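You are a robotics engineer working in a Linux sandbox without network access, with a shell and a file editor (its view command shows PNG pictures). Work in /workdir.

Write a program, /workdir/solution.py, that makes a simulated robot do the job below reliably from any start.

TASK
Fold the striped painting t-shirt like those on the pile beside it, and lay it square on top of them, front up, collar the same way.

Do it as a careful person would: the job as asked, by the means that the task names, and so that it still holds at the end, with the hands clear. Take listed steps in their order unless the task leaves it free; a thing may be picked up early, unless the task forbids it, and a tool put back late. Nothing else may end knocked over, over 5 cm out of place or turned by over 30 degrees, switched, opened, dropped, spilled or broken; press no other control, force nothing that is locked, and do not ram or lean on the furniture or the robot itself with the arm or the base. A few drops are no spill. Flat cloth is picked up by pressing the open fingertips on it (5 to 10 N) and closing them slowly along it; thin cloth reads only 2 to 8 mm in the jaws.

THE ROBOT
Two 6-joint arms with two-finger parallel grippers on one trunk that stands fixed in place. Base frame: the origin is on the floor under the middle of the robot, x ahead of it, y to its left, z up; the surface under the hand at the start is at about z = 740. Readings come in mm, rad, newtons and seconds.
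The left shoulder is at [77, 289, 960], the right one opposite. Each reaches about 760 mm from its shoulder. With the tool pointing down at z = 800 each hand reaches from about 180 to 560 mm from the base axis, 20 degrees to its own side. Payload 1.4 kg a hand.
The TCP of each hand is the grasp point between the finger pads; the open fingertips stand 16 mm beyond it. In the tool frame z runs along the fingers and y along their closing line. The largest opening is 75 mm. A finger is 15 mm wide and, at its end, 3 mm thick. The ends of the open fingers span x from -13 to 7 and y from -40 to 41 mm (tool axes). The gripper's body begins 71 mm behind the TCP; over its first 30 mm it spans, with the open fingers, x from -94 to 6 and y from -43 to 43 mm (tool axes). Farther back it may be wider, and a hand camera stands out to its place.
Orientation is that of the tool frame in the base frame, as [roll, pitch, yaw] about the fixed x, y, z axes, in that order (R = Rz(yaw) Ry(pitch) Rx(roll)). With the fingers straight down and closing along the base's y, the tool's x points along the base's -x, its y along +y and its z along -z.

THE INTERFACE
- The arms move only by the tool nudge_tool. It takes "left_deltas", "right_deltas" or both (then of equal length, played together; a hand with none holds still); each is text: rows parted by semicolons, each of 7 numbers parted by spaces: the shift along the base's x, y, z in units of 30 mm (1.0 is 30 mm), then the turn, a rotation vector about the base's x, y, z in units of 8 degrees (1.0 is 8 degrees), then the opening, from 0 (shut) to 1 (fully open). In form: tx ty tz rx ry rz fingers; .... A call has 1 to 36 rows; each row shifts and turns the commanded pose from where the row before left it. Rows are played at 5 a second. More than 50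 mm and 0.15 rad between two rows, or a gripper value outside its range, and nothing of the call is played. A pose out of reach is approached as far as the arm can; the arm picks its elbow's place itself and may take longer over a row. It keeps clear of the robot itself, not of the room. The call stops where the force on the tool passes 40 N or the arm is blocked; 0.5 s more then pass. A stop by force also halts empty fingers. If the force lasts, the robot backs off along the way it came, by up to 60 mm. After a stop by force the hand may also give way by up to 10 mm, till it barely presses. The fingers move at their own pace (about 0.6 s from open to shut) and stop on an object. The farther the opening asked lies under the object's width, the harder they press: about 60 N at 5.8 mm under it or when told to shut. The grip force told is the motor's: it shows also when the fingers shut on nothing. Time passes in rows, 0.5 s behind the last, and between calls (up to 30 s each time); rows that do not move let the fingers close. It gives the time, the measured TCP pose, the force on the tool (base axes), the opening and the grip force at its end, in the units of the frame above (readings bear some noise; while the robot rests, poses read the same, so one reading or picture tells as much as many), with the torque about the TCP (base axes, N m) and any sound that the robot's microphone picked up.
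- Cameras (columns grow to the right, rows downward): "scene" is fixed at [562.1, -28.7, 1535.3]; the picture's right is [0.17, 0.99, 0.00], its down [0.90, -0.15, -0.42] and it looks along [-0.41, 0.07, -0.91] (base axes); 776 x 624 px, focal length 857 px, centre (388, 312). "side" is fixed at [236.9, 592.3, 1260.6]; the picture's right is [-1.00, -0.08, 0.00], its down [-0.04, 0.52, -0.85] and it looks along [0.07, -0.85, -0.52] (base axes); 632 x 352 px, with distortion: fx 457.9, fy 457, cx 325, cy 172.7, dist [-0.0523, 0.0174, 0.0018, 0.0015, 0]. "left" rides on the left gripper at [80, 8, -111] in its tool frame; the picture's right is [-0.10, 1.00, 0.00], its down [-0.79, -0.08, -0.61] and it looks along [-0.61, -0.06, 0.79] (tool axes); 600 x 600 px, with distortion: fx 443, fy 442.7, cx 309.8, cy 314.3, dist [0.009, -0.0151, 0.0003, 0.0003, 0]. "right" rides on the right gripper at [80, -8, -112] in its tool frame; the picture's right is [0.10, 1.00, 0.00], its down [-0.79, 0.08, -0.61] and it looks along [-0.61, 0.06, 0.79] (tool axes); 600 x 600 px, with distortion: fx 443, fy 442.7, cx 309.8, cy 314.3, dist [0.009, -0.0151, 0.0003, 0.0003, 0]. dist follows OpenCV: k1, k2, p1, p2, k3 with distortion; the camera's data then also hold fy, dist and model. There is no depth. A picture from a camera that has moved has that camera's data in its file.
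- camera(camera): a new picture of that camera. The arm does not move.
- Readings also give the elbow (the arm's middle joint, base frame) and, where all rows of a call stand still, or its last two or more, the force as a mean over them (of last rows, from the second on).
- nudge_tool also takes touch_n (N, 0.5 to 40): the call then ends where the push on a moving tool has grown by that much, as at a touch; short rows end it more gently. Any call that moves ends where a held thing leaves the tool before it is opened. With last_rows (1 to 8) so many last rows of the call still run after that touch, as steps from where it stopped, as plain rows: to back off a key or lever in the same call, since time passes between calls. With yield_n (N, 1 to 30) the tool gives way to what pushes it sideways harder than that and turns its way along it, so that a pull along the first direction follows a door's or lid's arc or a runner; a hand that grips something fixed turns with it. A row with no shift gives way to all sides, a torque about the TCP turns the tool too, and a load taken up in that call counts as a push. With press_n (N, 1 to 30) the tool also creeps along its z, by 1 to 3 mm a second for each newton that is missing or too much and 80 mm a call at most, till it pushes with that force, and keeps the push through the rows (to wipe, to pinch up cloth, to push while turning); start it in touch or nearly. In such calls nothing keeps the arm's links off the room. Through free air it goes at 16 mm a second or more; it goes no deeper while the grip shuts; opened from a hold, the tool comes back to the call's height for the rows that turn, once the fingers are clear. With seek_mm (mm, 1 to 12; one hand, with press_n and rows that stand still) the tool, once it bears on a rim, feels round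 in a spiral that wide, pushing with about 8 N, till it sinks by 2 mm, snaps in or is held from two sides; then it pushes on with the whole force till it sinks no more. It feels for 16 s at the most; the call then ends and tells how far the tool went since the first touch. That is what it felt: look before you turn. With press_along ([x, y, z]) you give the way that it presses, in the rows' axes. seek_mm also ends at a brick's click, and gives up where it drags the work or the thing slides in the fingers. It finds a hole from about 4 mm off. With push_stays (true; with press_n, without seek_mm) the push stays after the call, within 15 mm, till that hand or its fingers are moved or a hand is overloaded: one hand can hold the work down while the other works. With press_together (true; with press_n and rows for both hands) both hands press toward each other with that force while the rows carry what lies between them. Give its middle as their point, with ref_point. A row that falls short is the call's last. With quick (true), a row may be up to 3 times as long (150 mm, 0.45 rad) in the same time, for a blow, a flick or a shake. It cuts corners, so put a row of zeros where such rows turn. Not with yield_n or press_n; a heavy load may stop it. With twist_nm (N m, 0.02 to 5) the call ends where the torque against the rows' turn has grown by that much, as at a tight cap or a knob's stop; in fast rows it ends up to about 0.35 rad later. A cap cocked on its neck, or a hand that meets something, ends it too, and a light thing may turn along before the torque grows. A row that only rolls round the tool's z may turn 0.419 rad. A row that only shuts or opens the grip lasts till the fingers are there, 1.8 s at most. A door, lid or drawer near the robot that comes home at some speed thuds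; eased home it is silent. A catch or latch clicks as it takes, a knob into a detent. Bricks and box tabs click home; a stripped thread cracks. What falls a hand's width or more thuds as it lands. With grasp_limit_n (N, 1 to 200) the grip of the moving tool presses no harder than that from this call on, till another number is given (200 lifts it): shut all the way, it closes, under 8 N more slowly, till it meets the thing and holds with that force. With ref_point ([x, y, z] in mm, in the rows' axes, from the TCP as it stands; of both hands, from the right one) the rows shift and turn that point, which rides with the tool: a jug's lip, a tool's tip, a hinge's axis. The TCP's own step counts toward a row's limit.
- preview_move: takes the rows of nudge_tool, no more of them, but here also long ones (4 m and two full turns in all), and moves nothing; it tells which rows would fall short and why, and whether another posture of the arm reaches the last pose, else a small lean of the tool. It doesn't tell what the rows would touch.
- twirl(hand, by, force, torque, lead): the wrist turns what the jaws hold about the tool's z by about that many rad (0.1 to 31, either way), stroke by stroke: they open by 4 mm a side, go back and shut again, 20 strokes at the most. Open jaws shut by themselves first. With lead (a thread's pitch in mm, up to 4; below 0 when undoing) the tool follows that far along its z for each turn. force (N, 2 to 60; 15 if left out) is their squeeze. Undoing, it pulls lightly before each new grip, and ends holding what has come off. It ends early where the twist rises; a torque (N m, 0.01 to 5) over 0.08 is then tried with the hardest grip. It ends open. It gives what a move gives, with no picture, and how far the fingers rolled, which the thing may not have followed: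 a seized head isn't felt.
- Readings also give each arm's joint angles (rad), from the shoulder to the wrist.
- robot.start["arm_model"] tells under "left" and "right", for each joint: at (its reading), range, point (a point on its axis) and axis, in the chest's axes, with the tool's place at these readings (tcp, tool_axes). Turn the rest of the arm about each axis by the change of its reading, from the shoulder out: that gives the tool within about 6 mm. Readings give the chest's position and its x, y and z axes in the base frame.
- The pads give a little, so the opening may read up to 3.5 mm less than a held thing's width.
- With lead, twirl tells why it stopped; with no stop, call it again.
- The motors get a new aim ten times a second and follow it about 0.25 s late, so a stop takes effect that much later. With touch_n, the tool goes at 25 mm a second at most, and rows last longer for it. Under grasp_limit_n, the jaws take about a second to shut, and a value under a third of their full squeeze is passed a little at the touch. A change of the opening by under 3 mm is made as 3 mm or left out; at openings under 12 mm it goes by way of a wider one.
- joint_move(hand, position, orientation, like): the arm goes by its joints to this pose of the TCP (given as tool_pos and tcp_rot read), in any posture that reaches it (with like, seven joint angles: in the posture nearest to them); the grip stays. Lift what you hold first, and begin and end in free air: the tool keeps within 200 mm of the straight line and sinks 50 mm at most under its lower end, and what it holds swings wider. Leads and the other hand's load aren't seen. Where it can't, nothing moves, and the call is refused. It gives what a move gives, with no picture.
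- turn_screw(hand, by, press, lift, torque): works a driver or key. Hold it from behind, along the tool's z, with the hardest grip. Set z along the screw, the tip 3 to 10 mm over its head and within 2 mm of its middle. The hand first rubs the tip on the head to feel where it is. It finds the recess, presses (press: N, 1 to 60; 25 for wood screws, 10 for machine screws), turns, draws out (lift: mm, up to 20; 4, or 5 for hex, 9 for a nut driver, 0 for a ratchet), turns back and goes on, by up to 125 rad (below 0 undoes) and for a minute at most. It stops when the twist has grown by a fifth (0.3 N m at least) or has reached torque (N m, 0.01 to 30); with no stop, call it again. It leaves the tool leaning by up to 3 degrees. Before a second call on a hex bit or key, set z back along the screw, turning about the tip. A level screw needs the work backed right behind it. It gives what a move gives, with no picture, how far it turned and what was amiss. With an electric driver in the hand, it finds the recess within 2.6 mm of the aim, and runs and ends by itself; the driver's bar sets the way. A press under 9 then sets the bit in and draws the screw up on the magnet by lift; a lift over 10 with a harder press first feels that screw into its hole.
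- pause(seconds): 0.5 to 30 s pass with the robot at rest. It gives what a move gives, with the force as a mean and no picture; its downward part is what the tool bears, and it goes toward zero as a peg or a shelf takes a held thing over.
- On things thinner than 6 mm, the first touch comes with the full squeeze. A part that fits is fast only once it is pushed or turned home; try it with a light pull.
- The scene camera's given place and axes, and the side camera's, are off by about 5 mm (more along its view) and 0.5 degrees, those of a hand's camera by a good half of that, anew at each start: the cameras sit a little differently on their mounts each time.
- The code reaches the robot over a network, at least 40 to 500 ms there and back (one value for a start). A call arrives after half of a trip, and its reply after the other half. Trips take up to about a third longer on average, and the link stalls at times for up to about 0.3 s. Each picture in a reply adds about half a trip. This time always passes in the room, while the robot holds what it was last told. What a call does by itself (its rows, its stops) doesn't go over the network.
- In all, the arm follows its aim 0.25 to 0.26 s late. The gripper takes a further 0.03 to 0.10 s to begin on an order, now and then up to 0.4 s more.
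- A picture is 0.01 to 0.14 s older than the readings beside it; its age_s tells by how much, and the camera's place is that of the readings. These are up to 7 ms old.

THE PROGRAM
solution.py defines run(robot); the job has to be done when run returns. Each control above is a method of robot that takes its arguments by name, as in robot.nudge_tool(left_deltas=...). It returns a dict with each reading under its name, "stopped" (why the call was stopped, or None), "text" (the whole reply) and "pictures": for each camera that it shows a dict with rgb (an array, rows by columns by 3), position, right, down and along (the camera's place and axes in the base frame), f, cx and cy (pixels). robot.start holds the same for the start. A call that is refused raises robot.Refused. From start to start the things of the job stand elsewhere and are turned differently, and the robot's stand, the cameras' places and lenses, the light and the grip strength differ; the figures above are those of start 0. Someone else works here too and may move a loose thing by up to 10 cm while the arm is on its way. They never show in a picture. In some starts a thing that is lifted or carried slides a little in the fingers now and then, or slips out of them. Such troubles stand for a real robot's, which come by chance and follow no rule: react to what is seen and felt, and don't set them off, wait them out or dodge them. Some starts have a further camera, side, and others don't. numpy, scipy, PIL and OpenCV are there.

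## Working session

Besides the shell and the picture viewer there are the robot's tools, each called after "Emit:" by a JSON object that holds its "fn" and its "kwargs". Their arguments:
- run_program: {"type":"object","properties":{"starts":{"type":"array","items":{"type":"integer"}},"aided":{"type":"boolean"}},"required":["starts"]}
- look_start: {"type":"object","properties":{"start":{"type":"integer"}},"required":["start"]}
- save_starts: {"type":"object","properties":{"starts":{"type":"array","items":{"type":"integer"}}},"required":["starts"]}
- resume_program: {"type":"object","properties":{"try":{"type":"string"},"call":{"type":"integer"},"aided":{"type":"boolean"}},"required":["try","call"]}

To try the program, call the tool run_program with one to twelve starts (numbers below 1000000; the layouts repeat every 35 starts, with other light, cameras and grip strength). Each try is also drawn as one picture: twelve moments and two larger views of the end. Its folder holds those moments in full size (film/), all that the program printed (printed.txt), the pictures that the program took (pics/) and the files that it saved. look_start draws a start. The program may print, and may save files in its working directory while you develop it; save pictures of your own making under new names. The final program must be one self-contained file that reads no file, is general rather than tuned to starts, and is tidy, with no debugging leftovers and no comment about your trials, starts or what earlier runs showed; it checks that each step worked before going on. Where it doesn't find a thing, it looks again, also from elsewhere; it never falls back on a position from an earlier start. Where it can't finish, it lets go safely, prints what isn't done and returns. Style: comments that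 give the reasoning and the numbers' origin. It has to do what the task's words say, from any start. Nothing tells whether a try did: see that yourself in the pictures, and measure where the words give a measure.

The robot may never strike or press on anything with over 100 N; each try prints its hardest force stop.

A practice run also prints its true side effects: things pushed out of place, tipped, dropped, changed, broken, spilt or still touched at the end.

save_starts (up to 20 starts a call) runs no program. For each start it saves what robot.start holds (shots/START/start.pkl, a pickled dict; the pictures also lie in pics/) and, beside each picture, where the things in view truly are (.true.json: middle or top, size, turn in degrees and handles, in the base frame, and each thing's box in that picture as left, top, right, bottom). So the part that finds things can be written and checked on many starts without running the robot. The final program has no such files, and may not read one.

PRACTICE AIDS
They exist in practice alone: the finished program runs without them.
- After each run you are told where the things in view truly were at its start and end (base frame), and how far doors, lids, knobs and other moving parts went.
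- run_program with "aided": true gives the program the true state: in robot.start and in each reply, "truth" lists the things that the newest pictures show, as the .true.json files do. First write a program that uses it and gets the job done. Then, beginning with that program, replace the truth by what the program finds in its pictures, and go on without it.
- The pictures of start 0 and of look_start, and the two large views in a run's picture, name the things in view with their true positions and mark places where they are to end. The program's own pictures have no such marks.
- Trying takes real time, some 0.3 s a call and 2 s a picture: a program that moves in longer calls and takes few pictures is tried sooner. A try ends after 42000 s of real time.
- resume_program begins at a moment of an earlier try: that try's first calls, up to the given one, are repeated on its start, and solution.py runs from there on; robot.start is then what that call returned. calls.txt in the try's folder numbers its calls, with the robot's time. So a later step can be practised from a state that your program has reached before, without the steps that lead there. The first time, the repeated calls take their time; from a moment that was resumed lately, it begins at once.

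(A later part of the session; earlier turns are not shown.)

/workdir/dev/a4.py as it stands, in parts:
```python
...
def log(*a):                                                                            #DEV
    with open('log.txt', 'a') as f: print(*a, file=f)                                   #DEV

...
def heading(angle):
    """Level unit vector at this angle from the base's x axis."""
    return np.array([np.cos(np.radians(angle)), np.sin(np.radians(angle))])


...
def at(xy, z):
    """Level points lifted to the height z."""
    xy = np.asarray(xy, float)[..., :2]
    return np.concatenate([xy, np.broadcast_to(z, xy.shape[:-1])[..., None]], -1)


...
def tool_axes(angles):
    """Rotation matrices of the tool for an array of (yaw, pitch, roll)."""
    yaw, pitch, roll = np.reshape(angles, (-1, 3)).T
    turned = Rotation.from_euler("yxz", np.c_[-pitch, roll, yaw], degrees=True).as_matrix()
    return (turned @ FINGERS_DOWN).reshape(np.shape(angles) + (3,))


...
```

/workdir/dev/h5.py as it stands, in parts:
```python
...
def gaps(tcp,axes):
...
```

```bash
cd /workdir; grep -h leant runs/02[0-6]_*/log.txt | cut -c1-260 | sort | uniq -c | sort -rn | head -30; echo; grep TROUBLE runs/01[6-9]_*/log.txt runs/02*/log.txt | cut -c1-200; echo; grep -l leant runs/02[0-6]_*/log.txt
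```

```text
      1 [turn] rows 24 t=140.8 real 33  ['the left forearm leant on something, up to 8 N']
      1 [skim] rows 6 t=146.8 real 11  ['the left forearm leant on something, up to 10 N']
      1 [pinch] rows 17 t=62.2 real 220  ['the left forearm leant on something, up to 7 N']
      1 [drag] rows 9 t=256.1 real 143  ['the left forearm leant on something, up to 4 N']
      1 [drag] rows 9 t=182.2 real 114  ['the left forearm leant on something, up to 5 N']
      1 [drag] rows 1 t=168.6 real 83  ['the right forearm leant on something, up to 4 N']
      1 [S4] rows 16 t=187.1 real 318  ['the right forearm leant on something, up to 5 N']
      1 [S4] rows 15 t=204.7 real 178  ['the right forearm leant on something, up to 4 N']

runs/016_start152/log.txt:TROUBLE return_pile the pile is not back in its place
runs/016_start152/log.txt:TROUBLE return_pile the pile is not back in its place
runs/016_start155/log.txt:TROUBLE fold_first_side a move was stopped: stopped in row 3 (left hand): the arm was blocked (forearm on the other arm); the commanded pose is now the measured one
runs/016_start163/log.txt:TROUBLE fold_onto_pile the pile could not be set in line with the shirt
runs/016_start172/log.txt:TROUBLE fold_onto_pile a place is out of reach
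runs/016_start172/log.txt:TROUBLE return_pile a move was stopped: stopped in row 1 (left hand): the arm was blocked (arm near the other arm); the commanded pose is now the measured one
runs/016_start172/log.txt:TROUBLE return_pile the pile is not back in its place
runs/018_start221/log.txt:TROUBLE return_pile the pile is not back in its place
runs/018_start221/log.txt:TROUBLE return_pile the pile is not back in its place
runs/019_start239/log.txt:TROUBLE return_pile a move was stopped: stopped in row 27 (right hand): the force on the tool passed its limit at 40 N (the readings are from after the stop); the commanded p
runs/023_start287/log.txt:TROUBLE check_stack Trouble("it stands out over the pile's edge by 30 mm")
runs/024_start287/log.txt:TROUBLE check_stack Trouble("it stands out over the pile's edge by 25 mm")
runs/024_start316/log.txt:TROUBLE fold_onto_pile Trouble('the pile could not be set in line with the shirt')

runs/022_start302/log.txt
runs/022_start320/log.txt
runs/023_start238/log.txt
runs/023_start284/log.txt
runs/023_start287/log.txt
runs/023_start302/log.txt
```

```bash
cd /workdir; cat dev/s4.py; cat dev/endpic2.py; cat dev/h5.py
```

```text
# --------------------------------------------------------------------------------------
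# Seeing: the hand cameras tell bare table from cloth
# --------------------------------------------------------------------------------------

# Half of the flat shirt's outline, as measured in pictures: (way from the hem to the
# collar, way from the middle line). Hem corner, armpit, cuff, shoulder seam, collar.
HALF_SHIRT = [(0, 166), (264, 167), (248, 205), (336, 260), (346, 252), (408, 143),
              (438, 66), (451, 54), (436, 25)]
# The same for a folded one, from its middle, in parts of its length and width.
HALF_FOLDED = [(-0.49, 0.37), (-0.44, 0.455), (-0.26, 0.485), (0.40, 0.497), (0.46, 0.35),
               (0.50, 0.275), (0.455, 0.13)]
SHIRT, FOLDED = (np.array(half + [(a, -b) for a, b in half[::-1]], float)
                 for half in (HALF_SHIRT, HALF_FOLDED))
PILE_TOP = TABLE + 42       # two folded shirts of 21 mm
PILE_RIM = TABLE + 28       # the height at which the upper one is widest

# The map of the table: cells of 2 mm over all that the hands can see.
CELL, CORNER = 2.0, np.array([130.0, -720.0])
GRID = CORNER + CELL * np.moveaxis(np.mgrid[:330, :630], 0, -1)

# Usual sizes of a hand's errors (see Arms.errors); the wrist joints are the least exact.
ERROR_SIZES = np.r_[np.radians([0.7, 0.6, 0.6, 1.7, 1.3, 2.0]), 2.5, 2.5, 3.0, 2.5, 2.5, 2.5]


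def disc(size):
    """A round brush, this many cells or pixels wide."""
    return cv2.getStructuringElement(cv2.MORPH_ELLIPSE, (size, size))


def placed(outline, pose):
    """An outline, or one point of it, laid on the table at the pose (x, y, angle)."""
    return pose[:2] + np.asarray(outline) @ np.array([heading(pose[2]), heading(pose[2] + 90)])


def local(points, pose):
    """Points of the table in the axes of a pose: the reverse of placed."""
    return (points - pose[:2]) @ np.array([heading(pose[2]), heading(pose[2] + 90)]).T


class View:
    """A picture of a hand's camera, each pixel marked cloth (1), table (-1) or unknown (0)."""

    def __init__(self, hand, picture, tcps, axes, width):
        self.hand, self.tcp, self.axes = hand, tcps[hand], axes[hand]
        joint_axes, levers = levers_of(tcps, axes)
        self.joint_axes, self.levers = joint_axes[hand], (levers - HOME_LEVERS)[hand]
        self.offset = np.array(picture["position"], float) - self.tcp
        self.frame = np.array([picture[key] for key in ("right", "down", "along")], float)
        self.lens = (np.array([[picture["f"], 0, picture["cx"]],
                               [0, picture.get("fy", picture["f"]), picture["cy"]], [0, 0, 1.0]]),
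                     np.array(picture.get("dist", [0] * 5), float))
        rgb = cv2.GaussianBlur(np.asarray(picture["rgb"])[..., :3].astype(np.float32), (0, 0), 1.2)
        light = rgb.sum(2)
        warmth = (rgb[..., 0] - rgb[..., 2]) / (light + 1)
        free = ~self.own_gripper(light.shape, width)
        # Wood has a warmth of 0.2 to 0.35, the grey cloth about 0, its stripes less. Each
        # camera has its own cast, so the limit is put half way between the two it sees.
        wood = free & (warmth > 0.16)
        wood_warmth, wood_light = ((np.median(warmth[wood]), np.median(light[wood]))
                                   if wood.sum() > 2000 else (0.27, 0.8 * np.median(light[free])))
        grey = free & (light > 0.9 * wood_light) & (warmth < wood_warmth - 0.13)
        grey_warmth = np.median(warmth[grey]) if grey.sum() > 2000 else wood_warmth - 0.26
        wood = warmth > (wood_warmth + grey_warmth) / 2
        self.blueness = grey_warmth - warmth
        # The robot is as grey as the cloth but much darker; the stripes are dark but blue.
        cloth = ~wood & (light > np.where(self.blueness > 0.14, 0.25, 0.6) * wood_light)
        wood &= light > 0.15 * wood_light
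        self.rgb = rgb                                                                   #DEV
        self.marks = (cloth.astype(np.float32) - wood) * free

    def rays(self, pixels):
        """Directions (camera axes) of an array of (column, row)."""
        flat = cv2.undistortPoints(np.float32(pixels).reshape(-1, 1, 2), *self.lens)[:, 0]
        return np.c_[flat, np.ones(len(flat))]

    def own_gripper(self, shape, width):
        """Pixels that may show the hand itself: its outline in the plane of the fingers,
        with a margin."""
        rows, columns = np.mgrid[:shape[0]:4, :shape[1]:4]
        rays = self.rays(np.dstack([columns, rows])) @ self.frame @ self.axes
        eye = self.offset @ self.axes
        _, y, z = (eye + rays * (-eye[0] / np.minimum(rays[:, :1], -0.01))).T
        finger = (z < 42) & (abs(abs(y) - width / 2 - 5) < np.interp(z, [-50, 0, 42], [38, 17, 11]))
        hidden = (finger | (z < -50)).reshape(rows.shape)
        return np.kron(hidden, np.ones((4, 4), bool))[:shape[0], :shape[1]]

    def camera(self, errors):
        """The camera's true place and axes."""
        offsets, shift, mount = np.split(errors[self.hand], [6, 9])
        turn, tcp = spin(offsets @ self.joint_axes), self.tcp + offsets @ self.levers + shift
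        return tcp + turn @ (self.offset + self.axes @ mount), self.frame @ turn.T

    def edge_rays(self):
        """Rays through some hundred pixels where cloth borders on table."""
        table = cv2.morphologyEx(np.uint8(self.marks < 0), cv2.MORPH_OPEN, disc(5))
        cloth = cv2.morphologyEx(np.uint8(self.marks > 0), cv2.MORPH_CLOSE, disc(5))
        known = cv2.erode(cv2.morphologyEx(table | cloth, cv2.MORPH_CLOSE, disc(5)), disc(9))
        rows, columns = np.nonzero(cv2.morphologyEx(table, cv2.MORPH_GRADIENT, disc(3)) & known)
        picked = np.random.default_rng(0).permutation(len(rows))[:300]
        return self.rays(np.c_[columns, rows][picked]) if len(picked) else np.zeros((0, 3))

    def on_level(self, rays, errors, z):
        """Where rays meet the level z."""
        place, frame = self.camera(errors)
        rays = rays @ frame
        return (place + rays * (z - place[2]) / np.minimum(rays[:, 2:], -0.05))[:, :2]

    def from_above(self, image, errors, z):
        """An image of this view drawn on the map, as if all of it lay at the height z."""
        place, frame = self.camera(errors)
        x, y, depth = np.moveaxis(np.float32((at(GRID, z) - place) @ frame.T), -1, 0)
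        x, y = x / np.maximum(depth, 1), y / np.maximum(depth, 1)
        (matrix, (k1, k2, *_)), radius = self.lens, x * x + y * y
        scale = np.where((depth > 1) & (radius < 1.2), 1 + radius * (k1 + radius * k2), 1e4)
        return cv2.remap(np.float32(image), np.float32(matrix[0, 2] + matrix[0, 0] * x * scale),
                         np.float32(matrix[1, 2] + matrix[1, 1] * y * scale), cv2.INTER_LINEAR)


def table_map(views, errors, z):
    """Marks of the map's cells at the height z. A cell through which a view sees the table
    is empty: that takes off what a thick edge hides. Views flatter than 45 degrees are
    inexact, so they only fill the gaps."""
    def merged(marks):
        return np.float32(np.where(marks.min(0) < -0.01, -1, marks.max(0) > 0.01))

    marks = np.array([view.from_above(view.marks, errors, z) for view in views])
    eyes = [view.camera(errors)[0] for view in views]
    steep = merged(marks * [np.linalg.norm(GRID - eye[:2], axis=2) < eye[2] - z for eye in eyes])
    return np.where(steep != 0, steep, merged(marks))


def search(marks, outline, angles):
    """The pose at which an outline fits the map best, to about a centimetre."""
    coarse = cv2.resize(marks, None, fx=1 / 3, fy=1 / 3, interpolation=cv2.INTER_AREA)
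    cell, middle = 3 * CELL, outline.mean(0)
    half = int(np.linalg.norm(outline - middle, axis=1).max() / cell) + 6
    coarse = np.pad(coarse, half)
    best = (-np.inf, None)
    for angle in angles:
        corners = placed(outline - middle, np.array([0, 0, angle])) / cell + half
        inside = cv2.fillPoly(np.zeros((2 * half + 1,) * 2, np.float32),
                              [np.int32(np.round(corners[:, ::-1]))], 1)
        # Cloth counts inside the outline, and table in a band round it.
        scores = cv2.matchTemplate(coarse, 2 * inside - cv2.dilate(inside, disc(9)), cv2.TM_CCORR)
        centre = CORNER + CELL + cell * np.array(np.unravel_index(scores.argmax(), scores.shape))
        if scores.max() > best[0]:
            best = (scores.max(), np.r_[placed(-middle, np.r_[centre, angle]), angle])
    return best[1]


def off_outline(points, outline):
    """Distance of points from an outline that runs clockwise; below 0 inside."""
    sides = np.roll(outline, -1, 0) - outline
    away = points[:, None] - outline
    away = away - sides * np.clip(dot(away, sides) / dot(sides, sides), 0, 1)
    nearest = dot(away, away)[..., 0].argmin(1)
    away, sides = away[np.arange(len(points)), nearest], sides[nearest]
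    return np.hypot(*away.T) * np.sign(sides[:, 0] * away[:, 1] - sides[:, 1] * away[:, 0])


def robust_fit(misses, guess, usual, sizes):
    """Gauss-Newton on misses(x) (mm), heeding ever less those that are far off. x is
    expected to lie within about its sizes of its usual value."""
    x = np.array(guess, float)
    for limit in (30, 20, 14, 10, 7, 5, 4, 3, 3, 3, 3):
        miss = misses(x)
        slopes = np.array([misses(x + step) - miss for step in np.diag(sizes / 200)]).T * 200
        # Neighbouring edge pixels share their errors, so each counts as 4 mm uncertain.
        weights = 1 / (1 + (miss / limit) ** 2) ** 2 / max(4, limit) ** 2
        normal = slopes.T @ (slopes * weights[:, None]) + np.eye(len(x))
        x -= sizes * np.linalg.solve(normal, slopes.T @ (weights * miss) + (x - usual) / sizes)
    return x


def fit_shirt(views, pose, errors):
    """The flat shirt's pose and both hands' errors, from its outline in all the views."""
    rays = [view.edge_rays() for view in views]

    def misses(x):
        trial = x[3:].reshape(2, -1)
        points = [view.on_level(ray, trial, TABLE + 2) for view, ray in zip(views, rays)]
        return off_outline(np.concatenate(points), placed(SHIRT, x[:3]))

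    x = robust_fit(misses, np.r_[pose, errors.ravel()], np.r_[pose, 0 * errors.ravel()],
                   np.r_[50, 50, 20, ERROR_SIZES, ERROR_SIZES])
    return x[:3], x[3:].reshape(2, -1)


def fit_pile(views, errors, guess, z):
    """Middle, angle, length and width of the pile, from the edges near a guess at these."""
    points = np.concatenate([view.on_level(view.edge_rays(), errors, z) for view in views])
    points = points[abs(off_outline(points, placed(FOLDED * guess[3:], guess))) < 30]
    return robust_fit(lambda x: off_outline(points, placed(FOLDED * x[3:], x)), guess, guess,
                      np.array([50, 50, 20, 5, 5.0]))


def filled(outline):
    """The map's cells inside an outline."""
    corners = np.int32(np.round((outline - CORNER) / CELL * 8))[:, ::-1]
    return cv2.fillPoly(np.zeros(GRID.shape[:2], np.uint8), [corners], 1, shift=3)


def agreement(marks, region):
    """In bands 6 to 16 mm inside and outside a region's edge: the share of the cells that
    are known, and the share of these that show cloth inside and table outside. A few
    cells alone cannot outweigh what is expected."""
    inner = cv2.erode(region, disc(7)) - cv2.erode(region, disc(17))
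    outer = cv2.dilate(region, disc(17)) - cv2.dilate(region, disc(7))
    votes = np.r_[marks[inner > 0], -marks[outer > 0]]
    return (votes != 0).mean(), ((votes > 0).sum() + 100) / ((votes != 0).sum() + 100)


def striped(views, errors, z, outline):
    """How blue the cloth inside an outline is, on average."""
    inside, blue, cloth = filled(outline) > 0, 0, 1
    for view in views:
        blue += view.from_above(view.blueness * (view.marks > 0), errors, z)[inside].sum()
        cloth += view.from_above(view.marks > 0, errors, z)[inside].sum()
    return blue / cloth


def cloth_region(marks, seed):
    """The piece of cloth at the seed point, without specks and with its paint spots filled."""
    cloth = cv2.morphologyEx(np.uint8(marks > 0), cv2.MORPH_CLOSE, disc(3))
    outlines = cv2.findContours(cv2.morphologyEx(cloth, cv2.MORPH_OPEN, disc(3)),
                                cv2.RETR_EXTERNAL, cv2.CHAIN_APPROX_SIMPLE)[0]
    cell = tuple(float(k) for k in (seed - CORNER)[::-1] / CELL)
    best = max(outlines, key=lambda line: cv2.pointPolygonTest(line, cell, True), default=None)
    return cv2.drawContours(0 * cloth, [best], 0, 1, -1) if best is not None else 0 * cloth


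class Shape:
    """The partly folded shirt from above. Its own axes go by the first fold, its far edge:
    across, away from the robot, and along, to the left."""

    def __init__(self, region, angle):
        self.region = region
        for _ in range(2):
            self.turn_to(angle)
            stations = np.arange(self.ends[0] + 60, self.ends[1] - 30, 8)
            far = [self.sides(along)[1] for along in stations]
            angle -= np.degrees(np.arctan(np.polyfit(stations, far, 1)[0]))
        self.turn_to(angle)

    def turn_to(self, angle):
        """Set its own axes, and its cells and its two ends in these."""
        self.angle, self.axes = angle, np.array([heading(angle), heading(angle + 90)])
        self.across, self.along = self.axes
        self.points = GRID[self.region > 0] @ self.axes.T
        self.ends = np.array([self.points[:, 1].min(), self.points[:, 1].max()])

    def sides(self, along):
        """The near and the far edge at this place along the shirt."""
        across = self.points[abs(self.points[:, 1] - along) < 12, 0]
        return np.array([across.min(), across.max()])

    def edge(self, near, inward):
        """Where a line that runs inward through a point near the outline meets the cloth."""
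        line = near + np.arange(-12, 40)[:, None] * inward
        rows, columns = np.int32(np.round((line - CORNER) / CELL)).T
        return line[self.region[rows, columns].argmax()]

    def widths(self):
        """Its width at five places from the shoulders to the hem."""
        return np.array([np.ptp(self.sides(along))
                         for along in np.linspace(self.ends[0] + 50, self.ends[1] - 25, 5)])

    def corners(self, end):
        """The near and the far corner at the right (0) or left (1) end, in its own axes.
        Corners are rounded, so the side is taken 60 mm and the end 14 mm away from them."""
        outward = 2 * end - 1
        sides = self.sides(self.ends[end] - 60 * outward)
        lines = [self.points[abs(self.points[:, 0] - x) < 5, 1] for x in sides + [14, -14]]
        return np.c_[sides, [line.max() if end else line.min() for line in lines]]


"""endpic2.py RUNDIR... : top view of the finished stack from the last two right-hand pictures (tidy builds)"""
import sys,glob,os,json,cv2,numpy as np
ims=[]
for d in sys.argv[1:]:
    F=sorted(glob.glob(d+'/pics/*_right.png'))[-2:]; T=[]
    j=json.load(open(F[0][:-4]+'.json')); P=np.array(j['position']); mid=P[:2]+[-10,38]
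    f=F[0]; K=np.array([[j['f'],0,j['cx']],[0,j['fy'],j['cy']],[0,0,1]]); R=np.array([j[k] for k in('right','down','along')])
    X,Y=np.meshgrid(mid[0]+160-np.arange(384)/1.2,mid[1]+150-np.arange(360)/1.2,indexing='ij')
    c=(np.dstack([X,Y,0*X+802])-P)@R.T; uv=c[...,:2]/c[...,2:]*[K[0,0],K[1,1]]+K[:2,2]
    t=cv2.remap(cv2.imread(f),np.float32(uv[...,0]),np.float32(uv[...,1]),cv2.INTER_CUBIC)
    cv2.putText(t,d[-12:],(4,14),0,0.45,(0,255,255),1); cv2.line(t,(10,374),(70,374),(0,255,255),2); cv2.putText(t,'50 mm',(75,378),0,0.4,(0,255,255),1); ims.append(t)
while len(ims)%4: ims.append(0*ims[0])
cv2.imwrite('/tmp/a.png',np.vstack([np.hstack(ims[i:i+4]) for i in range(0,len(ims),4)]))
import glob,re,numpy as np,sys,pickle
ns={}; exec(open('/workdir/dev/a4.py').read(),ns); globals().update({k:v for k,v in ns.items() if not k.startswith('__')})
num=lambda s:[float(x) for x in re.findall(r'-?\d+\.?\d*',s)]
NAMES=['tip','fing','f+','f-','b1','b2','b3','b4','motor','stalk','cam','wrist','knob','fore0','fore1','fore2','fore3','elbow','up1','up2']
def gaps(tcp,axes):
    points, joint_axes, slack = posture(tcp, axes)
    shoulder, elbow, fore, wrist = (points[..., k, :] for k in (1, 2, 3, 4))
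    bulge = np.cross(unit(fore - elbow), joint_axes[..., 1, :])
    links = [wrist, wrist + 66 * joint_axes[..., 4, :], fore]
    links += [fore + k * ((elbow - fore) / 4 + 15 * bulge) for k in (1, 2, 3)]
    links += [elbow + k * (shoulder - elbow) / 4 for k in (0, 1, 2)]
    tool = tcp[..., None, :] + TOOL_BALLS[:, :3] @ np.swapaxes(axes, -1, -2)
    balls = np.concatenate([tool, np.stack(links, -2)], -2)
    d=np.linalg.norm(balls[0][:,None]-balls[1][None],axis=2)-RADII[:,None]-RADII
    i,j=np.unravel_index(d.argmin(),d.shape)
    return d.min(),NAMES[i],NAMES[j],balls,slack
if __name__=='__main__':
  rows=[]
  for d in sorted(sum([glob.glob(p) for p in sys.argv[2:]],[])):
    L=open(d+'/log.txt').read().split('\n')
    for k,l in enumerate(L):
        if re.match(r'(\.\.|!!) (%s) '%sys.argv[1],l):
            j=k+1
            while L[j].startswith('['): j+=1
            if not L[j].strip().startswith('off'): continue
            st=np.array(num(l.split('end')[1])).reshape(2,6); o=num(L[j]); ax=tool_axes(st[:,3:]); tcp=st[:,:3]+np.reshape(o[:6],(2,3))-16*ax[...,2]
            g=gaps(tcp,ax); le=re.findall(r'(\w+) forearm leant.*?(\d+) N',' '.join(L[k:j]))
            rows.append((g[0],d[5:8],d[-3:],g[1],g[2],'model',num(l)[3],'FL',o[6:9],'FR',o[9:12],le or ''))
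  for r in sorted(rows)[:int(22)]: print('%.0f'%r[0],*r[1:])
  print('...',len(rows)); [print('%.0f'%r[0],*r[1:]) for r in sorted(rows)[22:] if r[-1]]
```

```bash
cd /workdir; python3 dev/h5.py 'skim|turn|lag' 'runs/02[023]_*' 'runs/01[89]_*'; echo; grep -B2 -A6 leant runs/023_start302/log.txt | cut -c1-200; grep -B3 -A3 leant runs/022_start320/log.txt | cut -c1-200
```

```text
-25 023 302 knob up1 model 37.0 FL [-1.9, -11.3, -1.0] FR [14.9, 0.8, -2.5] [('left', '10')]
-23 023 302 knob up1 model 55.0 FL [-3.3, -4.8, 1.3] FR [8.1, -0.5, -1.7] 
-19 022 237 knob up2 model 15.0 FL [-0.9, 9.3, 1.5] FR [10.6, 1.5, -0.8] 
-19 022 302 knob up2 model 33.0 FL [-3.2, -3.8, -0.1] FR [4.7, -0.9, 2.4] [('left', '8')]
-18 023 323 knob up2 model 19.0 FL [-2.0, 11.6, 2.0] FR [6.8, -0.1, 1.0] 
-18 022 323 knob up2 model 16.0 FL [-2.0, 11.5, 1.8] FR [-1.2, -0.9, 0.1] 
-17 023 287 knob up2 model 16.0 FL [0.2, 4.7, 0.8] FR [-12.5, -1.5, -0.4] 
-17 022 323 knob up2 model 22.0 FL [-1.4, 7.7, 0.9] FR [2.7, -0.1, 0.2] 
-16 023 237 knob up2 model 15.0 FL [-2.7, 3.9, 2.1] FR [-12.2, -2.3, 0.0] 
-16 023 287 knob up2 model 15.0 FL [-2.6, 9.8, 2.3] FR [-4.1, -1.2, -1.3] 
-16 022 302 knob up2 model 48.0 FL [-3.6, -5.8, 0.9] FR [14.7, -1.3, -0.3] 
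-15 023 237 knob up2 model 18.0 FL [-1.0, 5.0, 0.1] FR [-14.7, -3.2, 0.7] 
-15 022 237 knob up2 model 18.0 FL [-3.7, 9.7, 1.7] FR [-7.1, -1.5, 1.8] 
-15 023 237 knob up2 model 15.0 FL [-9.0, 15.9, 3.0] FR [-6.4, -1.7, 1.6] 
-14 022 237 knob up2 model 18.0 FL [-0.8, 7.0, 1.7] FR [11.7, 1.7, -1.1] 
-13 023 287 knob up2 model 15.0 FL [-2.6, 7.9, 0.6] FR [7.1, 0.2, -0.2] 
-13 023 238 knob up1 model 27.0 FL [-5.2, 6.3, 0.9] FR [5.5, -1.2, 0.1] 
-12 023 323 knob up2 model 25.0 FL [-3.0, 11.0, 2.6] FR [-8.7, 0.0, -0.1] 
-12 023 237 knob up2 model 18.0 FL [-1.8, 10.9, 1.8] FR [6.1, 0.0, -0.8] 
-12 020 284 knob up1 model 30.0 FL [-3.6, -5.3, -0.5] FR [6.1, 1.0, 0.2] 
-12 022 323 knob up2 model 16.0 FL [-2.5, 2.7, 1.2] FR [2.9, -0.3, 0.9] 
-12 023 323 knob up1 model 32.0 FL [-4.7, -5.7, -0.7] FR [-0.3, -0.8, -0.4] 
... 864

    SKIM want [749. 752.] lift [-8.   0.2] tips [ 335.  -171.7  757.8  480.3 -250.1  752.9]
.. skim slack/stand/table/gap [ 8. 40. 40. 37.] spare 0 of 6 end [ 345. -155.  741.  -94.    0.   40.  514. -191.  751.  -12.  -10.    0.]
[skim] rows 6 t=146.8 real 11  ['the left forearm leant on something, up to 10 N']
     off [  4.4 -15.8  17.1   8.3  -3.7  -7.5] F [-1.9, -11.3, -1.0] [14.9, 0.8, -2.5] w [ 0.  74.9]
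    SKIM want [749. 752.] lift [-8.  -0.7] tips [ 349.2 -170.9  758.1  522.7 -194.8  743.8]
.. lag slack/stand/table/gap [12. 55. 40. 55.] spare 0 of 3 end [ 340. -139.  741.  -94.    0.   40.  506. -187.  751.  -12.  -10.    0.]
[lag] rows 3 t=148.4 real 8  
     off [  6.8 -20.4  16.5  11.9  -0.8  -9.3] F [-3.3, -4.8, 1.3] [8.1, -0.5, -1.7] w [ 0.  74.9]
.. unclamp slack/stand/table/gap [ 7. 17. 40. 15.] spare 0 of 10 end [ 294. -144.  890.  -98.    3.   40.  565. -202.  890.  -17.    5.   11.]
--
    HEM end 330 expected 331 swing 15 beside -1.00
.. drag slack/stand/table/gap [  8. 115. 189.  56.] spare 0 of 9 end [ 319. -306. 1034.  -56.   58.   -2.  466. -335. 1040.   32.   16.    0.]
[drag] rows 9 t=182.2 real 114  ['the left forearm leant on something, up to 5 N']
     off [ 8.3  5.6 -3.7 -3.   0.4 -9.8] F [-5.5, 15.5, -5.5] [-1.5, 0.1, -2.4] w [3.1 2.6]
.. S4 slack/stand/table/gap [ 11.  69. 125.  15.] spare 0 of 16 end [ 355. -102.  819.  -15.   26.  -32.  504. -120.  821.   27.    7.  -24.]
[S4] rows 16 t=187.1 real 318  ['the right forearm leant on something, up to 5 N']
     off [ 4.6 -1.2  0.7 -2.1 -2.  -0.6] F [0.2, -0.3, 1.7] [-6.3, -4.3, 0.0] w [3.  2.5]
.. release slack/stand/table/gap [  8.  69. 124.  16.] spare 0 of 6 end [361. -67. 889. -15.  26. -33. 510. -86. 891.  28.   7. -23.]
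[release] rows 6 t=189.8 real 166  
     off [ 0.   0.7 -8.4 -4.1 -1.5 -6.1] F [-1.9, 0.1, -3.2] [7.6, 6.1, 0.5] w [28.  27.5]
.. aside slack/stand/table/gap [  8. 145. 212.  24.] spare 0 of 8 end [ 360.  240. 1000.  -46.    4.    4.  510.  -86.  891.   28.    7.  -23.]
[aside] rows 8 t=192.9 real 54  
    HOVER [148.4 -22.6  22.7] agree 0.29 0.99
   PREVIEW right hand would fall short: row 5, 7 (row 5: the arm would meet the other arm; short by 12.0 mm and 0.017 rad; no clear posture reaches the last pose from here)
.. pinch slack/stand/table/gap [17. 27. 13. 23.] spare 11 of 16 end [213. -98. 750.   3. -41.   0. 535.  49. 744.  35.  27.   0.]
[pinch] rows 17 t=62.2 real 220  ['the left forearm leant on something, up to 7 N']
     off [ 2.5  3.6  1.8  1.3  1.  -3.3] F [5.5, -3.4, 11.1] [1.8, 1.3, 10.6] w [3.1 3.1]
    GRIP [3.1 3.1] lag [-4.3  1.1 -0.6 -0.5]
.. R1 slack/stand/table/gap [ 7. 12. 30. 15.] spare 0 of 45 end [ 620.  348.  762. -101.   -2.    3.  540.    0.  762.  -77.   -4.    6.]
```

```bash
cd /workdir; cat > /tmp/c1.py <<'E'
import sys; sys.path.insert(0,'/workdir/dev')
from h5 import *
def placed(o,p): return p[:2]+np.asarray(o)@np.array([heading(p[2]),heading(p[2]+90)])
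for pose in ([428,-175,77],[428,-205,77],[400,-205,40],[340,-205,0],[320,-205,0],[400,-205,0]):
  pose=np.array(pose,float)
  for sl,sr,dy,roll in ((0,0,-172,40),(15,15,-172,40),(15,0,-172,40),(25,10,-172,40),(25,25,-172,40),(0,0,-160,40),(0,0,-180,40),(0,0,-172,36)):
    tips=at(placed([(sl,86),(sr,-90)],pose),750); ax=tool_axes(np.array([[pose[2]+dy,0,roll],[pose[2]-90,-12,0]]))
    g=gaps(tips-16*ax[...,2],ax); print(pose,sl,sr,dy,roll,'%.0f'%g[0],g[1],g[2],'slack',(100*g[4].min(1)).round())
E
python3 /tmp/c1.py; python3 dev/h5.py 'pinch' 'runs/02[0234]_*' 'runs/01[89]_*' | head -12;  python3 dev/h5.py 'drag' 'runs/02[234]_*' | head -14;  python3 dev/h5.py 'drag' 'runs/024_*' | head -4
```

```text
[ 428. -175.   77.] 0 0 -172 40 -12 knob up1 slack [ 33. -32.]
[ 428. -175.   77.] 15 15 -172 40 -12 knob up1 slack [ 46. -37.]
[ 428. -175.   77.] 15 0 -172 40 -10 knob up1 slack [ 46. -32.]
[ 428. -175.   77.] 25 10 -172 40 -8 knob up1 slack [ 55. -35.]
[ 428. -175.   77.] 25 25 -172 40 -11 knob up1 slack [ 55. -41.]
[ 428. -175.   77.] 0 0 -160 40 -13 fore0 up1 slack [ -5. -32.]
[ 428. -175.   77.] 0 0 -180 40 -8 knob up1 slack [ 56. -32.]
[ 428. -175.   77.] 0 0 -172 36 -22 knob up1 slack [ 26. -32.]
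[ 428. -205.   77.] 0 0 -172 40 -12 knob up1 slack [  3. -28.]
[ 428. -205.   77.] 15 15 -172 40 -15 knob up1 slack [ 17. -33.]
[ 428. -205.   77.] 15 0 -172 40 -14 knob up1 slack [ 17. -28.]
[ 428. -205.   77.] 25 10 -172 40 -14 knob up1 slack [ 26. -31.]
[ 428. -205.   77.] 25 25 -172 40 -16 knob up1 slack [ 26. -36.]
[ 428. -205.   77.] 0 0 -160 40 -31 fore0 up2 slack [-34. -28.]
[ 428. -205.   77.] 0 0 -180 40 -14 knob up2 slack [ 27. -28.]
[ 428. -205.   77.] 0 0 -172 36 -22 knob up1 slack [ -3. -28.]
[ 400. -205.   40.] 0 0 -172 40 115 f+ cam slack [83. 54.]
[ 400. -205.   40.] 15 15 -172 40 115 f+ cam slack [80. 51.]
[ 400. -205.   40.] 15 0 -172 40 115 f+ cam slack [80. 54.]
[ 400. -205.   40.] 25 10 -172 40 115 f+ cam slack [78. 52.]
[ 400. -205.   40.] 25 25 -172 40 115 f+ cam slack [78. 44.]
[ 400. -205.   40.] 0 0 -160 40 107 knob up2 slack [104.  54.]
[ 400. -205.   40.] 0 0 -180 40 116 f+ cam slack [69. 54.]
[ 400. -205.   40.] 0 0 -172 36 110 f+ cam slack [84. 54.]
[ 340. -205.    0.] 0 0 -172 40 115 f+ cam slack [11. 59.]
[ 340. -205.    0.] 15 15 -172 40 115 f+ cam slack [ 8. 66.]
[ 340. -205.    0.] 15 0 -172 40 115 f+ cam slack [ 8. 59.]
[ 340. -205.    0.] 25 10 -172 40 115 f+ cam slack [ 7. 64.]
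[ 340. -205.    0.] 25 25 -172 40 115 f+ cam slack [ 7. 70.]
[ 340. -205.    0.] 0 0 -160 40 113 f+ cam slack [33. 59.]
[ 340. -205.    0.] 0 0 -180 40 116 f+ cam slack [-5. 59.]
[ 340. -205.    0.] 0 0 -172 36 110 f+ cam slack [10. 59.]
[ 320. -205.    0.] 0 0 -172 40 115 f+ cam slack [15. 51.]
[ 320. -205.    0.] 15 15 -172 40 115 f+ cam slack [12. 57.]
[ 320. -205.    0.] 15 0 -172 40 115 f+ cam slack [12. 51.]
[ 320. -205.    0.] 25 10 -172 40 115 f+ cam slack [10. 55.]
[ 320. -205.    0.] 25 25 -172 40 115 f+ cam slack [10. 62.]
[ 320. -205.    0.] 0 0 -160 40 113 f+ cam slack [37. 51.]
[ 320. -205.    0.] 0 0 -180 40 116 f+ cam slack [-1. 51.]
[ 320. -205.    0.] 0 0 -172 36 110 f+ cam slack [14. 51.]
[ 400. -205.    0.] 0 0 -172 40 115 f+ cam slack [ 1. 71.]
[ 400. -205.    0.] 15 15 -172 40 115 f+ cam slack [-1. 70.]
[ 400. -205.    0.] 15 0 -172 40 115 f+ cam slack [-1. 71.]
[ 400. -205.    0.] 25 10 -172 40 115 f+ cam slack [-3. 71.]
[ 400. -205.    0.] 25 25 -172 40 115 f+ cam slack [-3. 70.]
[ 400. -205.    0.] 0 0 -160 40 113 f+ cam slack [24. 71.]
[ 400. -205.    0.] 0 0 -180 40 116 f+ cam slack [-15.  71.]
[ 400. -205.    0.] 0 0 -172 36 110 f+ cam slack [-0. 71.]
-25 022 237 fore0 elbow model 15.0 FL [2.6, -1.9, 7.3] FR [2.8, 0.8, 11.5] 
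-22 019 237 fore0 elbow model 16.0 FL [-0.7, 2.1, 7.2] FR [-4.3, -2.3, 11.2] 
-14 018 218 fore0 elbow model 30.0 FL [0.5, -0.6, 8.9] FR [-4.2, -1.8, 11.7] 
-14 023 237 fore0 elbow model 16.0 FL [-1.9, 2.3, 8.2] FR [0.8, 0.4, 12.0] 
-12 022 318 fore0 elbow model 15.0 FL [-0.3, 3.7, 9.4] FR [-2.3, -1.3, 9.9] 
-11 022 238 fore0 elbow model 18.0 FL [-0.8, 2.1, 9.1] FR [-4.1, -1.9, 9.5] 
-6 023 323 fore0 elbow model 26.0 FL [2.2, -1.5, 9.3] FR [1.2, 0.7, 10.8] 
-5 023 238 fore0 elbow model 19.0 FL [1.5, -0.4, 8.6] FR [-1.3, -0.2, 10.0] 
-5 019 238 fore0 elbow model 19.0 FL [2.5, -2.5, 9.2] FR [-1.8, -0.9, 10.1] 
-5 020 284 fore0 elbow model 21.0 FL [2.3, -2.0, 9.3] FR [3.5, 1.8, 11.6] 
-4 020 288 fore0 elbow model 31.0 FL [1.5, 0.5, 9.3] FR [-1.0, -0.2, 11.5] 
-2 022 323 fore0 elbow model 25.0 FL [2.5, -1.3, 7.6] FR [2.3, 1.8, 11.7] 
13 022 237 b4 elbow model 26.0 FL [3.3, -11.4, 3.8] FR [3.8, -0.8, 1.9] 
13 023 237 b4 elbow model 25.0 FL [-3.5, 12.2, -4.3] FR [-7.4, 2.4, -7.7] 
14 022 238 b4 elbow model 25.0 FL [3.7, -7.6, 3.3] FR [-8.3, 2.9, -7.4] 
15 022 233 b4 elbow model 22.0 FL [-5.1, 15.0, -7.1] FR [5.2, -0.3, 2.9] 
16 022 323 b4 elbow model 37.0 FL [-1.0, 3.4, -1.1] FR [5.3, -1.0, 3.9] 
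17 023 302 b4 elbow model 56.0 FL [-5.5, 15.5, -5.5] FR [-1.5, 0.1, -2.4] [('left', '5')]
18 023 323 b4 elbow model 23.0 FL [-4.9, 14.8, -6.7] FR [4.8, -1.0, 2.2] 
19 023 238 b4 elbow model 34.0 FL [-3.8, 11.6, -5.8] FR [1.5, 0.6, -0.7] 
20 022 302 knob elbow model 59.0 FL [3.1, -10.7, 3.2] FR [7.3, -0.9, 4.8] 
20 023 284 b4 elbow model 26.0 FL [-1.2, 7.3, -3.8] FR [5.0, -0.8, 3.3] [('right', '4')]
21 023 233 b4 elbow model 26.0 FL [-3.3, 13.5, -5.1] FR [6.6, -0.5, 2.7] 
23 022 305 b4 elbow model 27.0 FL [4.8, -11.3, 4.3] FR [0.3, -0.2, -2.0] 
25 023 280 knob elbow model 27.0 FL [-3.6, 9.7, -3.3] FR [5.2, -0.2, 1.9] 
26 022 319 b4 elbow model 16.0 FL [-5.4, 15.1, -6.7] FR [-0.6, 1.0, -1.0] 
45 024 281 fing f+ model 63.0 FL [-3.8, 11.6, -4.7] FR [-5.5, 1.7, -4.3] 
47 024 316 fing f+ model 55.0 FL [-5.7, 14.6, -6.8] FR [2.9, 0.4, 0.6] 
48 024 284 tip f+ model 56.0 FL [-7.5, 14.1, -7.7] FR [0.3, 1.2, -1.3] 
52 024 233 fing f+ model 59.0 FL [-3.3, 8.3, -2.7] FR [-2.3, 1.7, -2.2] 
```

```bash
cd /workdir; python3 dev/h5.py 'pinch' 'runs/02[0234]_*' 'runs/01[789]_*' | grep -n -E "320|180|190|262|227|leant|\[\("; for s in 022_start320 024_start320 017_start180 017_start190 020_start262 019_start227; do echo $s; grep -E "PLACE|SLIDE|    pinch|hover slack|pinch slack" runs/$s/log.txt | head -7 | cut -c1-190; done
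```

```text
6:-11 017 209 fore0 elbow model 16.0 FL [3.0, -2.0, 8.3] FR [-4.5, -3.4, 11.5] [('right', '5')]
14:-3 017 190 fore1 elbow model 15.0 FL [-0.3, 3.4, 10.6] FR [-1.2, -0.4, 10.7] 
24:22 022 320 fore1 fore2 model 23.0 FL [5.5, -3.4, 11.1] FR [1.8, 1.3, 10.6] [('left', '7')]
022_start320
    PLACE [-88  28] lack [26.8 21.1  0.   7.2  0. ]
    SLIDE [-88  28] [ 307.9  126.1  320.8 -162.9]
    PLACE [8 4] lack [28.8 11.5  0.   0.   0. ]
    pinch [210.3 -93.7 535.2  49.6] [ 11.  -35.9   0.1  32.7  24.5   0. ]
.. hover slack/stand/table/gap [ 7. 28. 57. 26.] spare 11 of 18 end [212. -98. 786.  14. -36.  -4. 535.  49. 780.  34.  31.   3.]
.. pinch slack/stand/table/gap [17. 27. 13. 23.] spare 11 of 16 end [213. -98. 750.   3. -41.   0. 535.  49. 744.  35.  27.   0.]
    pinch [425.  412.4 265.3 125.4] [-103.7   -2.4   -0.    76.     0.     0. ]
024_start320
    PLACE [-88  28] lack [26.8 21.   0.   8.4  0. ]
    SLIDE [-88  28] [ 307.6  125.8  320.8 -163.2]
    PLACE [8 4] lack [29.3 13.   0.   0.   0. ]
    pinch [210.  -93.2 534.   52.2] [ 12.3 -35.9   0.1  33.7  26.2   0.1]
.. hover slack/stand/table/gap [ 5. 27. 59. 15.] spare 0 of 18 end [212. -98. 786.  13. -36.  -3. 533.  51. 780.  34.  33.   1.]
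.. pinch slack/stand/table/gap [24. 27. 13. 20.] spare 11 of 16 end [212. -98. 750.   6. -41.   0. 534.  51. 744.  39.  28.   0.]
    pinch [420.7 412.  265.2 121.3] [-104.1   -3.7   -0.    75.5    0.     0. ]
017_start180
    PLACE [-88  32] lack [27.1 18.7  0.   2.   0. ]
    SLIDE [-88  32] [ 309.3  125.7  320.  -163.4]
    PLACE [4 4] lack [27.3  9.1  0.   9.3  0. ]
    pinch [212.1 -93.3 536.8  50.4] [ 10.7 -34.1   0.   32.8  25.    0. ]
.. hover slack/stand/table/gap [ 5. 33. 61. 23.] spare 11 of 18 end [214. -98. 786.  14. -34.  -5. 536.  50. 780.  34.  31.   3.]
.. pinch slack/stand/table/gap [ 8. 28. 13. 20.] spare 11 of 16 end [214. -98. 750.   4. -41.   0. 536.  50. 744.  36.  28.   0.]
    pinch [421.  417.8 263.1 153.6] [-103.6   -4.7   -0.    75.9    4.8   -0. ]
017_start190
    PLACE [-96  48] lack [19.6 18.4  0.   6.1  0. ]
    SLIDE [-96  48] [ 315.7   98.   326.3 -188.4]
    PLACE [8 0] lack [19.   9.4  0.   0.   0. ]
    pinch [ 210.  -100.8  540.4   29.1] [  9.3 -25.3  -0.   30.5  21.7   0. ]
.. hover slack/stand/table/gap [ 7. 38. 79. 15.] spare 0 of 17 end [ 212. -106.  784.   10.  -24.   -3.  540.   29.  780.   31.   28.    1.]
.. pinch slack/stand/table/gap [ 7. 31. 31. 15.] spare 22 of 16 end [ 212. -105.  748.   -2.  -31.    0.  541.   29.  744.   38.   24.    1.]
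    pinch [416.7 408.5 253.  129.8] [-103.9   -4.5   -0.    75.3    0.     0. ]
020_start262
    PLACE [-52 -44] lack [30.8  0.   0.  13.9  0. ]
    SLIDE [-52 -44] [270.2 215.2 277.7 -63.1]
    PLACE [  4 -28] lack [20.1  0.   0.   7.3  0. ]
    SLIDE [  4 -28] [ 216.4  175.3  224.3 -105. ]
    PLACE [  8 -20] lack [15.2  0.   0.   4.2  0. ]
    pinch [209.2 -82.2 543.3  37.8] [  6.6 -27.5   0.   29.1  24.1   0.1]
.. hover slack/stand/table/gap [ 8. 34. 75. 16.] spare 0 of 15 end [211. -87. 784.   8. -27.  -2. 543.  37. 780.  29.  31.   2.]
019_start227
    PLACE [-48 -48] lack [31.9  0.   0.   0.   0. ]
    SLIDE [-48 -48] [268.3 214.6 277.6 -63.7]
    PLACE [  0 -28] lack [18.5  0.   0.   9.2  0. ]
    SLIDE [  0 -28] [ 219.7  172.7  228.  -107.7]
    PLACE [  8 -16] lack [18.2  3.2  0.   0.   0. ]
    pinch [210.7 -85.  543.3  39.5] [  7.5 -28.1   0.   29.6  23.5   0. ]
.. hover slack/stand/table/gap [ 5. 34. 74. 16.] spare 0 of 15 end [213. -90. 785.   9. -28.  -2. 543.  39. 780.  30.  31.   1.]
```

```bash
cd /workdir; cat > dev/h10.py <<'E'
import glob,re,numpy as np,sys
num=lambda s:[float(x) for x in re.findall(r'-?\d+\.?\d*',s)]
np.set_printoptions(suppress=True,precision=0,linewidth=220)
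for d in sorted(sum([glob.glob(p) for p in sys.argv[1:]],[]),key=lambda d:(d[-3:],d)):
    L=open(d+'/log.txt').read().split('\n')
    s4=[k for k,l in enumerate(L) if l.startswith('    S4 length')]
    if not s4: print(d,'no S4'); continue
    k=s4[-1]
    p=num([l for l in L[:k] if l.startswith('    pinch')][-1]); g=num([l for l in L[:k] if 'GRIP' in l][-1])
    w=num([l for l in L[:k] if 'SHAPE' in l][-1])[-5:]
    hem=[num(l) for l in L[k:] if 'HEM' in l]; res=[num(l) for l in L[k:] if 'RESULT' in l]
    e=[num(l.split('end')[1]) for l in L[k:] if re.match(r'(\.\.|!!) S4 ',l)]
    print(d[5:8],d[-3:],'ang',np.array(p[4:]),'w',g[:2],'strip',np.array(w),'len/span/aside/skew',np.array(num(L[k])[1:]),'hem',hem[0][0]-hem[0][1] if hem else '',hem[0][2] if hem else '','res',np.array(res[0]) if res else '')
E
python3 dev/h10.py 'runs/02[34]_*'
```

```text
024 209 ang [-58.  24.   7.  29.  13.   7.] w [5.3, 4.0] strip [167. 158. 158. 167. 168.] len/span/aside/skew [387. 126.   2.  -6.] hem 9.0 -2.0 res [ 5.  2. 10.  8.]
023 229 ang [-58.  20.   7.  29.  19.   7.] w [3.3, 2.6] strip [179. 177. 179. 182. 173.] len/span/aside/skew [394. 140.   2.  -3.] hem 5.0 -11.0 res [  6. -14.  12.  -0.]
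023 233 ang [-58.  20.   7.  29.  18.   7.] w [5.1, 4.6] strip [178. 171. 165. 175. 170.] len/span/aside/skew [388. 142.  -9.  -4.] hem 9.0 6.0 res [ 6. -2. 10. 14.]
024 233 ang [-58.  25.   7.  30.  14.   7.] w [3.2, 2.5] strip [158. 167. 170. 178. 175.] len/span/aside/skew [403. 123.   6. -13.] hem -1.0 19.0 res [  5. -13.  11.   2.]
023 237 ang [-57.  20.   7.  30.  15.   7.] w [2.2, 1.8] strip [181. 174. 169. 178. 173.] len/span/aside/skew [403. 144.  -1.  -4.] hem 1.0 -7.0 res [  6. -11.   1.  16.]
023 238 ang [-57.  20.   7.  29.  19.   7.] w [3.6, 3.1] strip [189. 177. 173. 178. 176.] len/span/aside/skew [385. 149.  -8.  -3.] hem 3.0 5.0 res [-0.  2. 15. 16.]
024 238 ang [-57.  24.   7.  30.  15.   7.] w [3.9, 3.1] strip [170. 156. 153. 164. 169.] len/span/aside/skew [386. 131.  -4.  -8.] hem 19.0 14.0 res [-4. -5.  9. 12.]
023 241 ang [-58.  20.   7.  29.  16.   7.] w [2.6, 3.5] strip [175. 173. 172. 179. 164.] len/span/aside/skew [401. 139.   2.  -5.] hem 1.0 4.0 res [6. 1. 5. 4.]
024 241 ang [-57.  21.   7.  30.  17.   7.] w [3.5, 4.2] strip [178. 169. 171. 177. 174.] len/span/aside/skew [398. 137.   2.   0.] hem 1.0 -2.0 res [ 3. -1. -1.  2.]
023 280 ang [-57.  20.   7.  29.  20.   7.] w [2.7, 2.9] strip [182. 178. 183. 184. 182.] len/span/aside/skew [400. 145.   3.  -4.] hem 5.0 15.0 res [  4. -12.   2.   3.]
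024 281 ang [-57.  26.   7.  31.  19.   7.] w [3.4, 3.1] strip [165. 159. 160. 162. 164.] len/span/aside/skew [397. 124.  -1. -14.] hem -4.0 26.0 res [ 7.  4. 17.  9.]
023 284 ang [-58.  20.   7.  29.  18.   7.] w [5.7, 2.9] strip [187. 180. 175. 186. 179.] len/span/aside/skew [391. 149.  -2.  -5.] hem -4.0 14.0 res [ 5. -7.  3. 18.]
024 284 ang [-56.  26.   7.  32.  15.   7.] w [2.5, 3.1] strip [166. 159. 153. 160. 166.] len/span/aside/skew [386. 123.  -4. -15.] hem 17.0 1.0 res [ 6. -5. 11. 19.]
023 287 ang [-58.  20.   7.  29.  15.   7.] w [2.3, 3.4] strip [181. 179. 173. 178. 176.] len/span/aside/skew [387. 145.  -3.  -3.] hem 4.0 -5.0 res [ 5. -1. 13. 30.]
024 287 ang [-57.  21.   7.  30.  14.   7.] w [5.5, 2.7] strip [172. 165. 164. 171. 174.] len/span/aside/skew [385. 136.   1.  -5.] hem 16.0 2.0 res [ 6. -8. 26.  4.]
023 302 ang [-57.  20.   7.  30.  14.   7.] w [4.9, 2.7] strip [189. 178. 166. 177. 172.] len/span/aside/skew [396. 150.  -5.   1.] hem -1.0 15.0 res [ 8. -2.  6. 19.]
024 302 ang [-56.  20.   7.  30.  12.   7.] w [3.1, 2.5] strip [178. 169. 165. 176. 174.] len/span/aside/skew [401. 142.   1.   6.] hem 5.0 11.0 res [ 7.  6. 10. 12.]
023 316 ang [-56.  20.   7.  31.  23.   7.] w [3.5, 3.0] strip [178. 174. 171. 176. 169.] len/span/aside/skew [394. 139.  -5.  -9.] hem 9.0 9.0 res [ 7. -2.  7.  9.]
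024 316 ang [-59.  28.   7.  30.  17.   7.] w [3.2, 2.8] strip [156. 155. 150. 155. 152.] len/span/aside/skew [388. 118.  -4. -10.] hem 24.0 11.0 res [-17.  17.  21.  15.]
023 319 ang [-57.  20.   7.  29.  16.   7.] w [3.7, 4.5] strip [178. 174. 174. 175. 168.] len/span/aside/skew [395. 144.  -3. -10.] hem -3.0 -10.0 res [ 6. -6. -0. 10.]
024 319 ang [-57.  20.   7.  30.  16.   7.] w [3.2, 3.1] strip [175. 172. 172. 172. 166.] len/span/aside/skew [393. 140.  -6.  -6.] hem 11.0 -0.0 res [  4. -13.   4.   6.]
024 320 ang [-59.  20.   7.  28.  19.   7.] w [3.1, 2.9] strip [180. 179. 181. 183. 159.] len/span/aside/skew [397. 143.  -1.  -8.] hem -4.0 0.0 res [  6. -13.  10.   6.]
023 323 ang [-58.  20.   7.  29.  15.   7.] w [3.1, 4.5] strip [181. 180. 177. 184. 178.] len/span/aside/skew [398. 145.  -0.  -4.] hem 3.0 1.0 res [  6. -12.   9.   4.]
024 323 ang [-58.  21.   7.  29.  14.   7.] w [4.5, 4.5] strip [173. 174. 173. 182. 183.] len/span/aside/skew [400. 138.   1.  -8.] hem 1.0 13.0 res [  4. -12.  -2.   5.]
```

```bash
cd /workdir; python3 dev/endpic2.py runs/023_start233 runs/024_start233 runs/023_start238 runs/024_start238 runs/023_start284 runs/024_start284 runs/023_start319 runs/024_start319 runs/023_start323 runs/024_start323 runs/023_start241 runs/024_start241
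```

```text
(no output)
```

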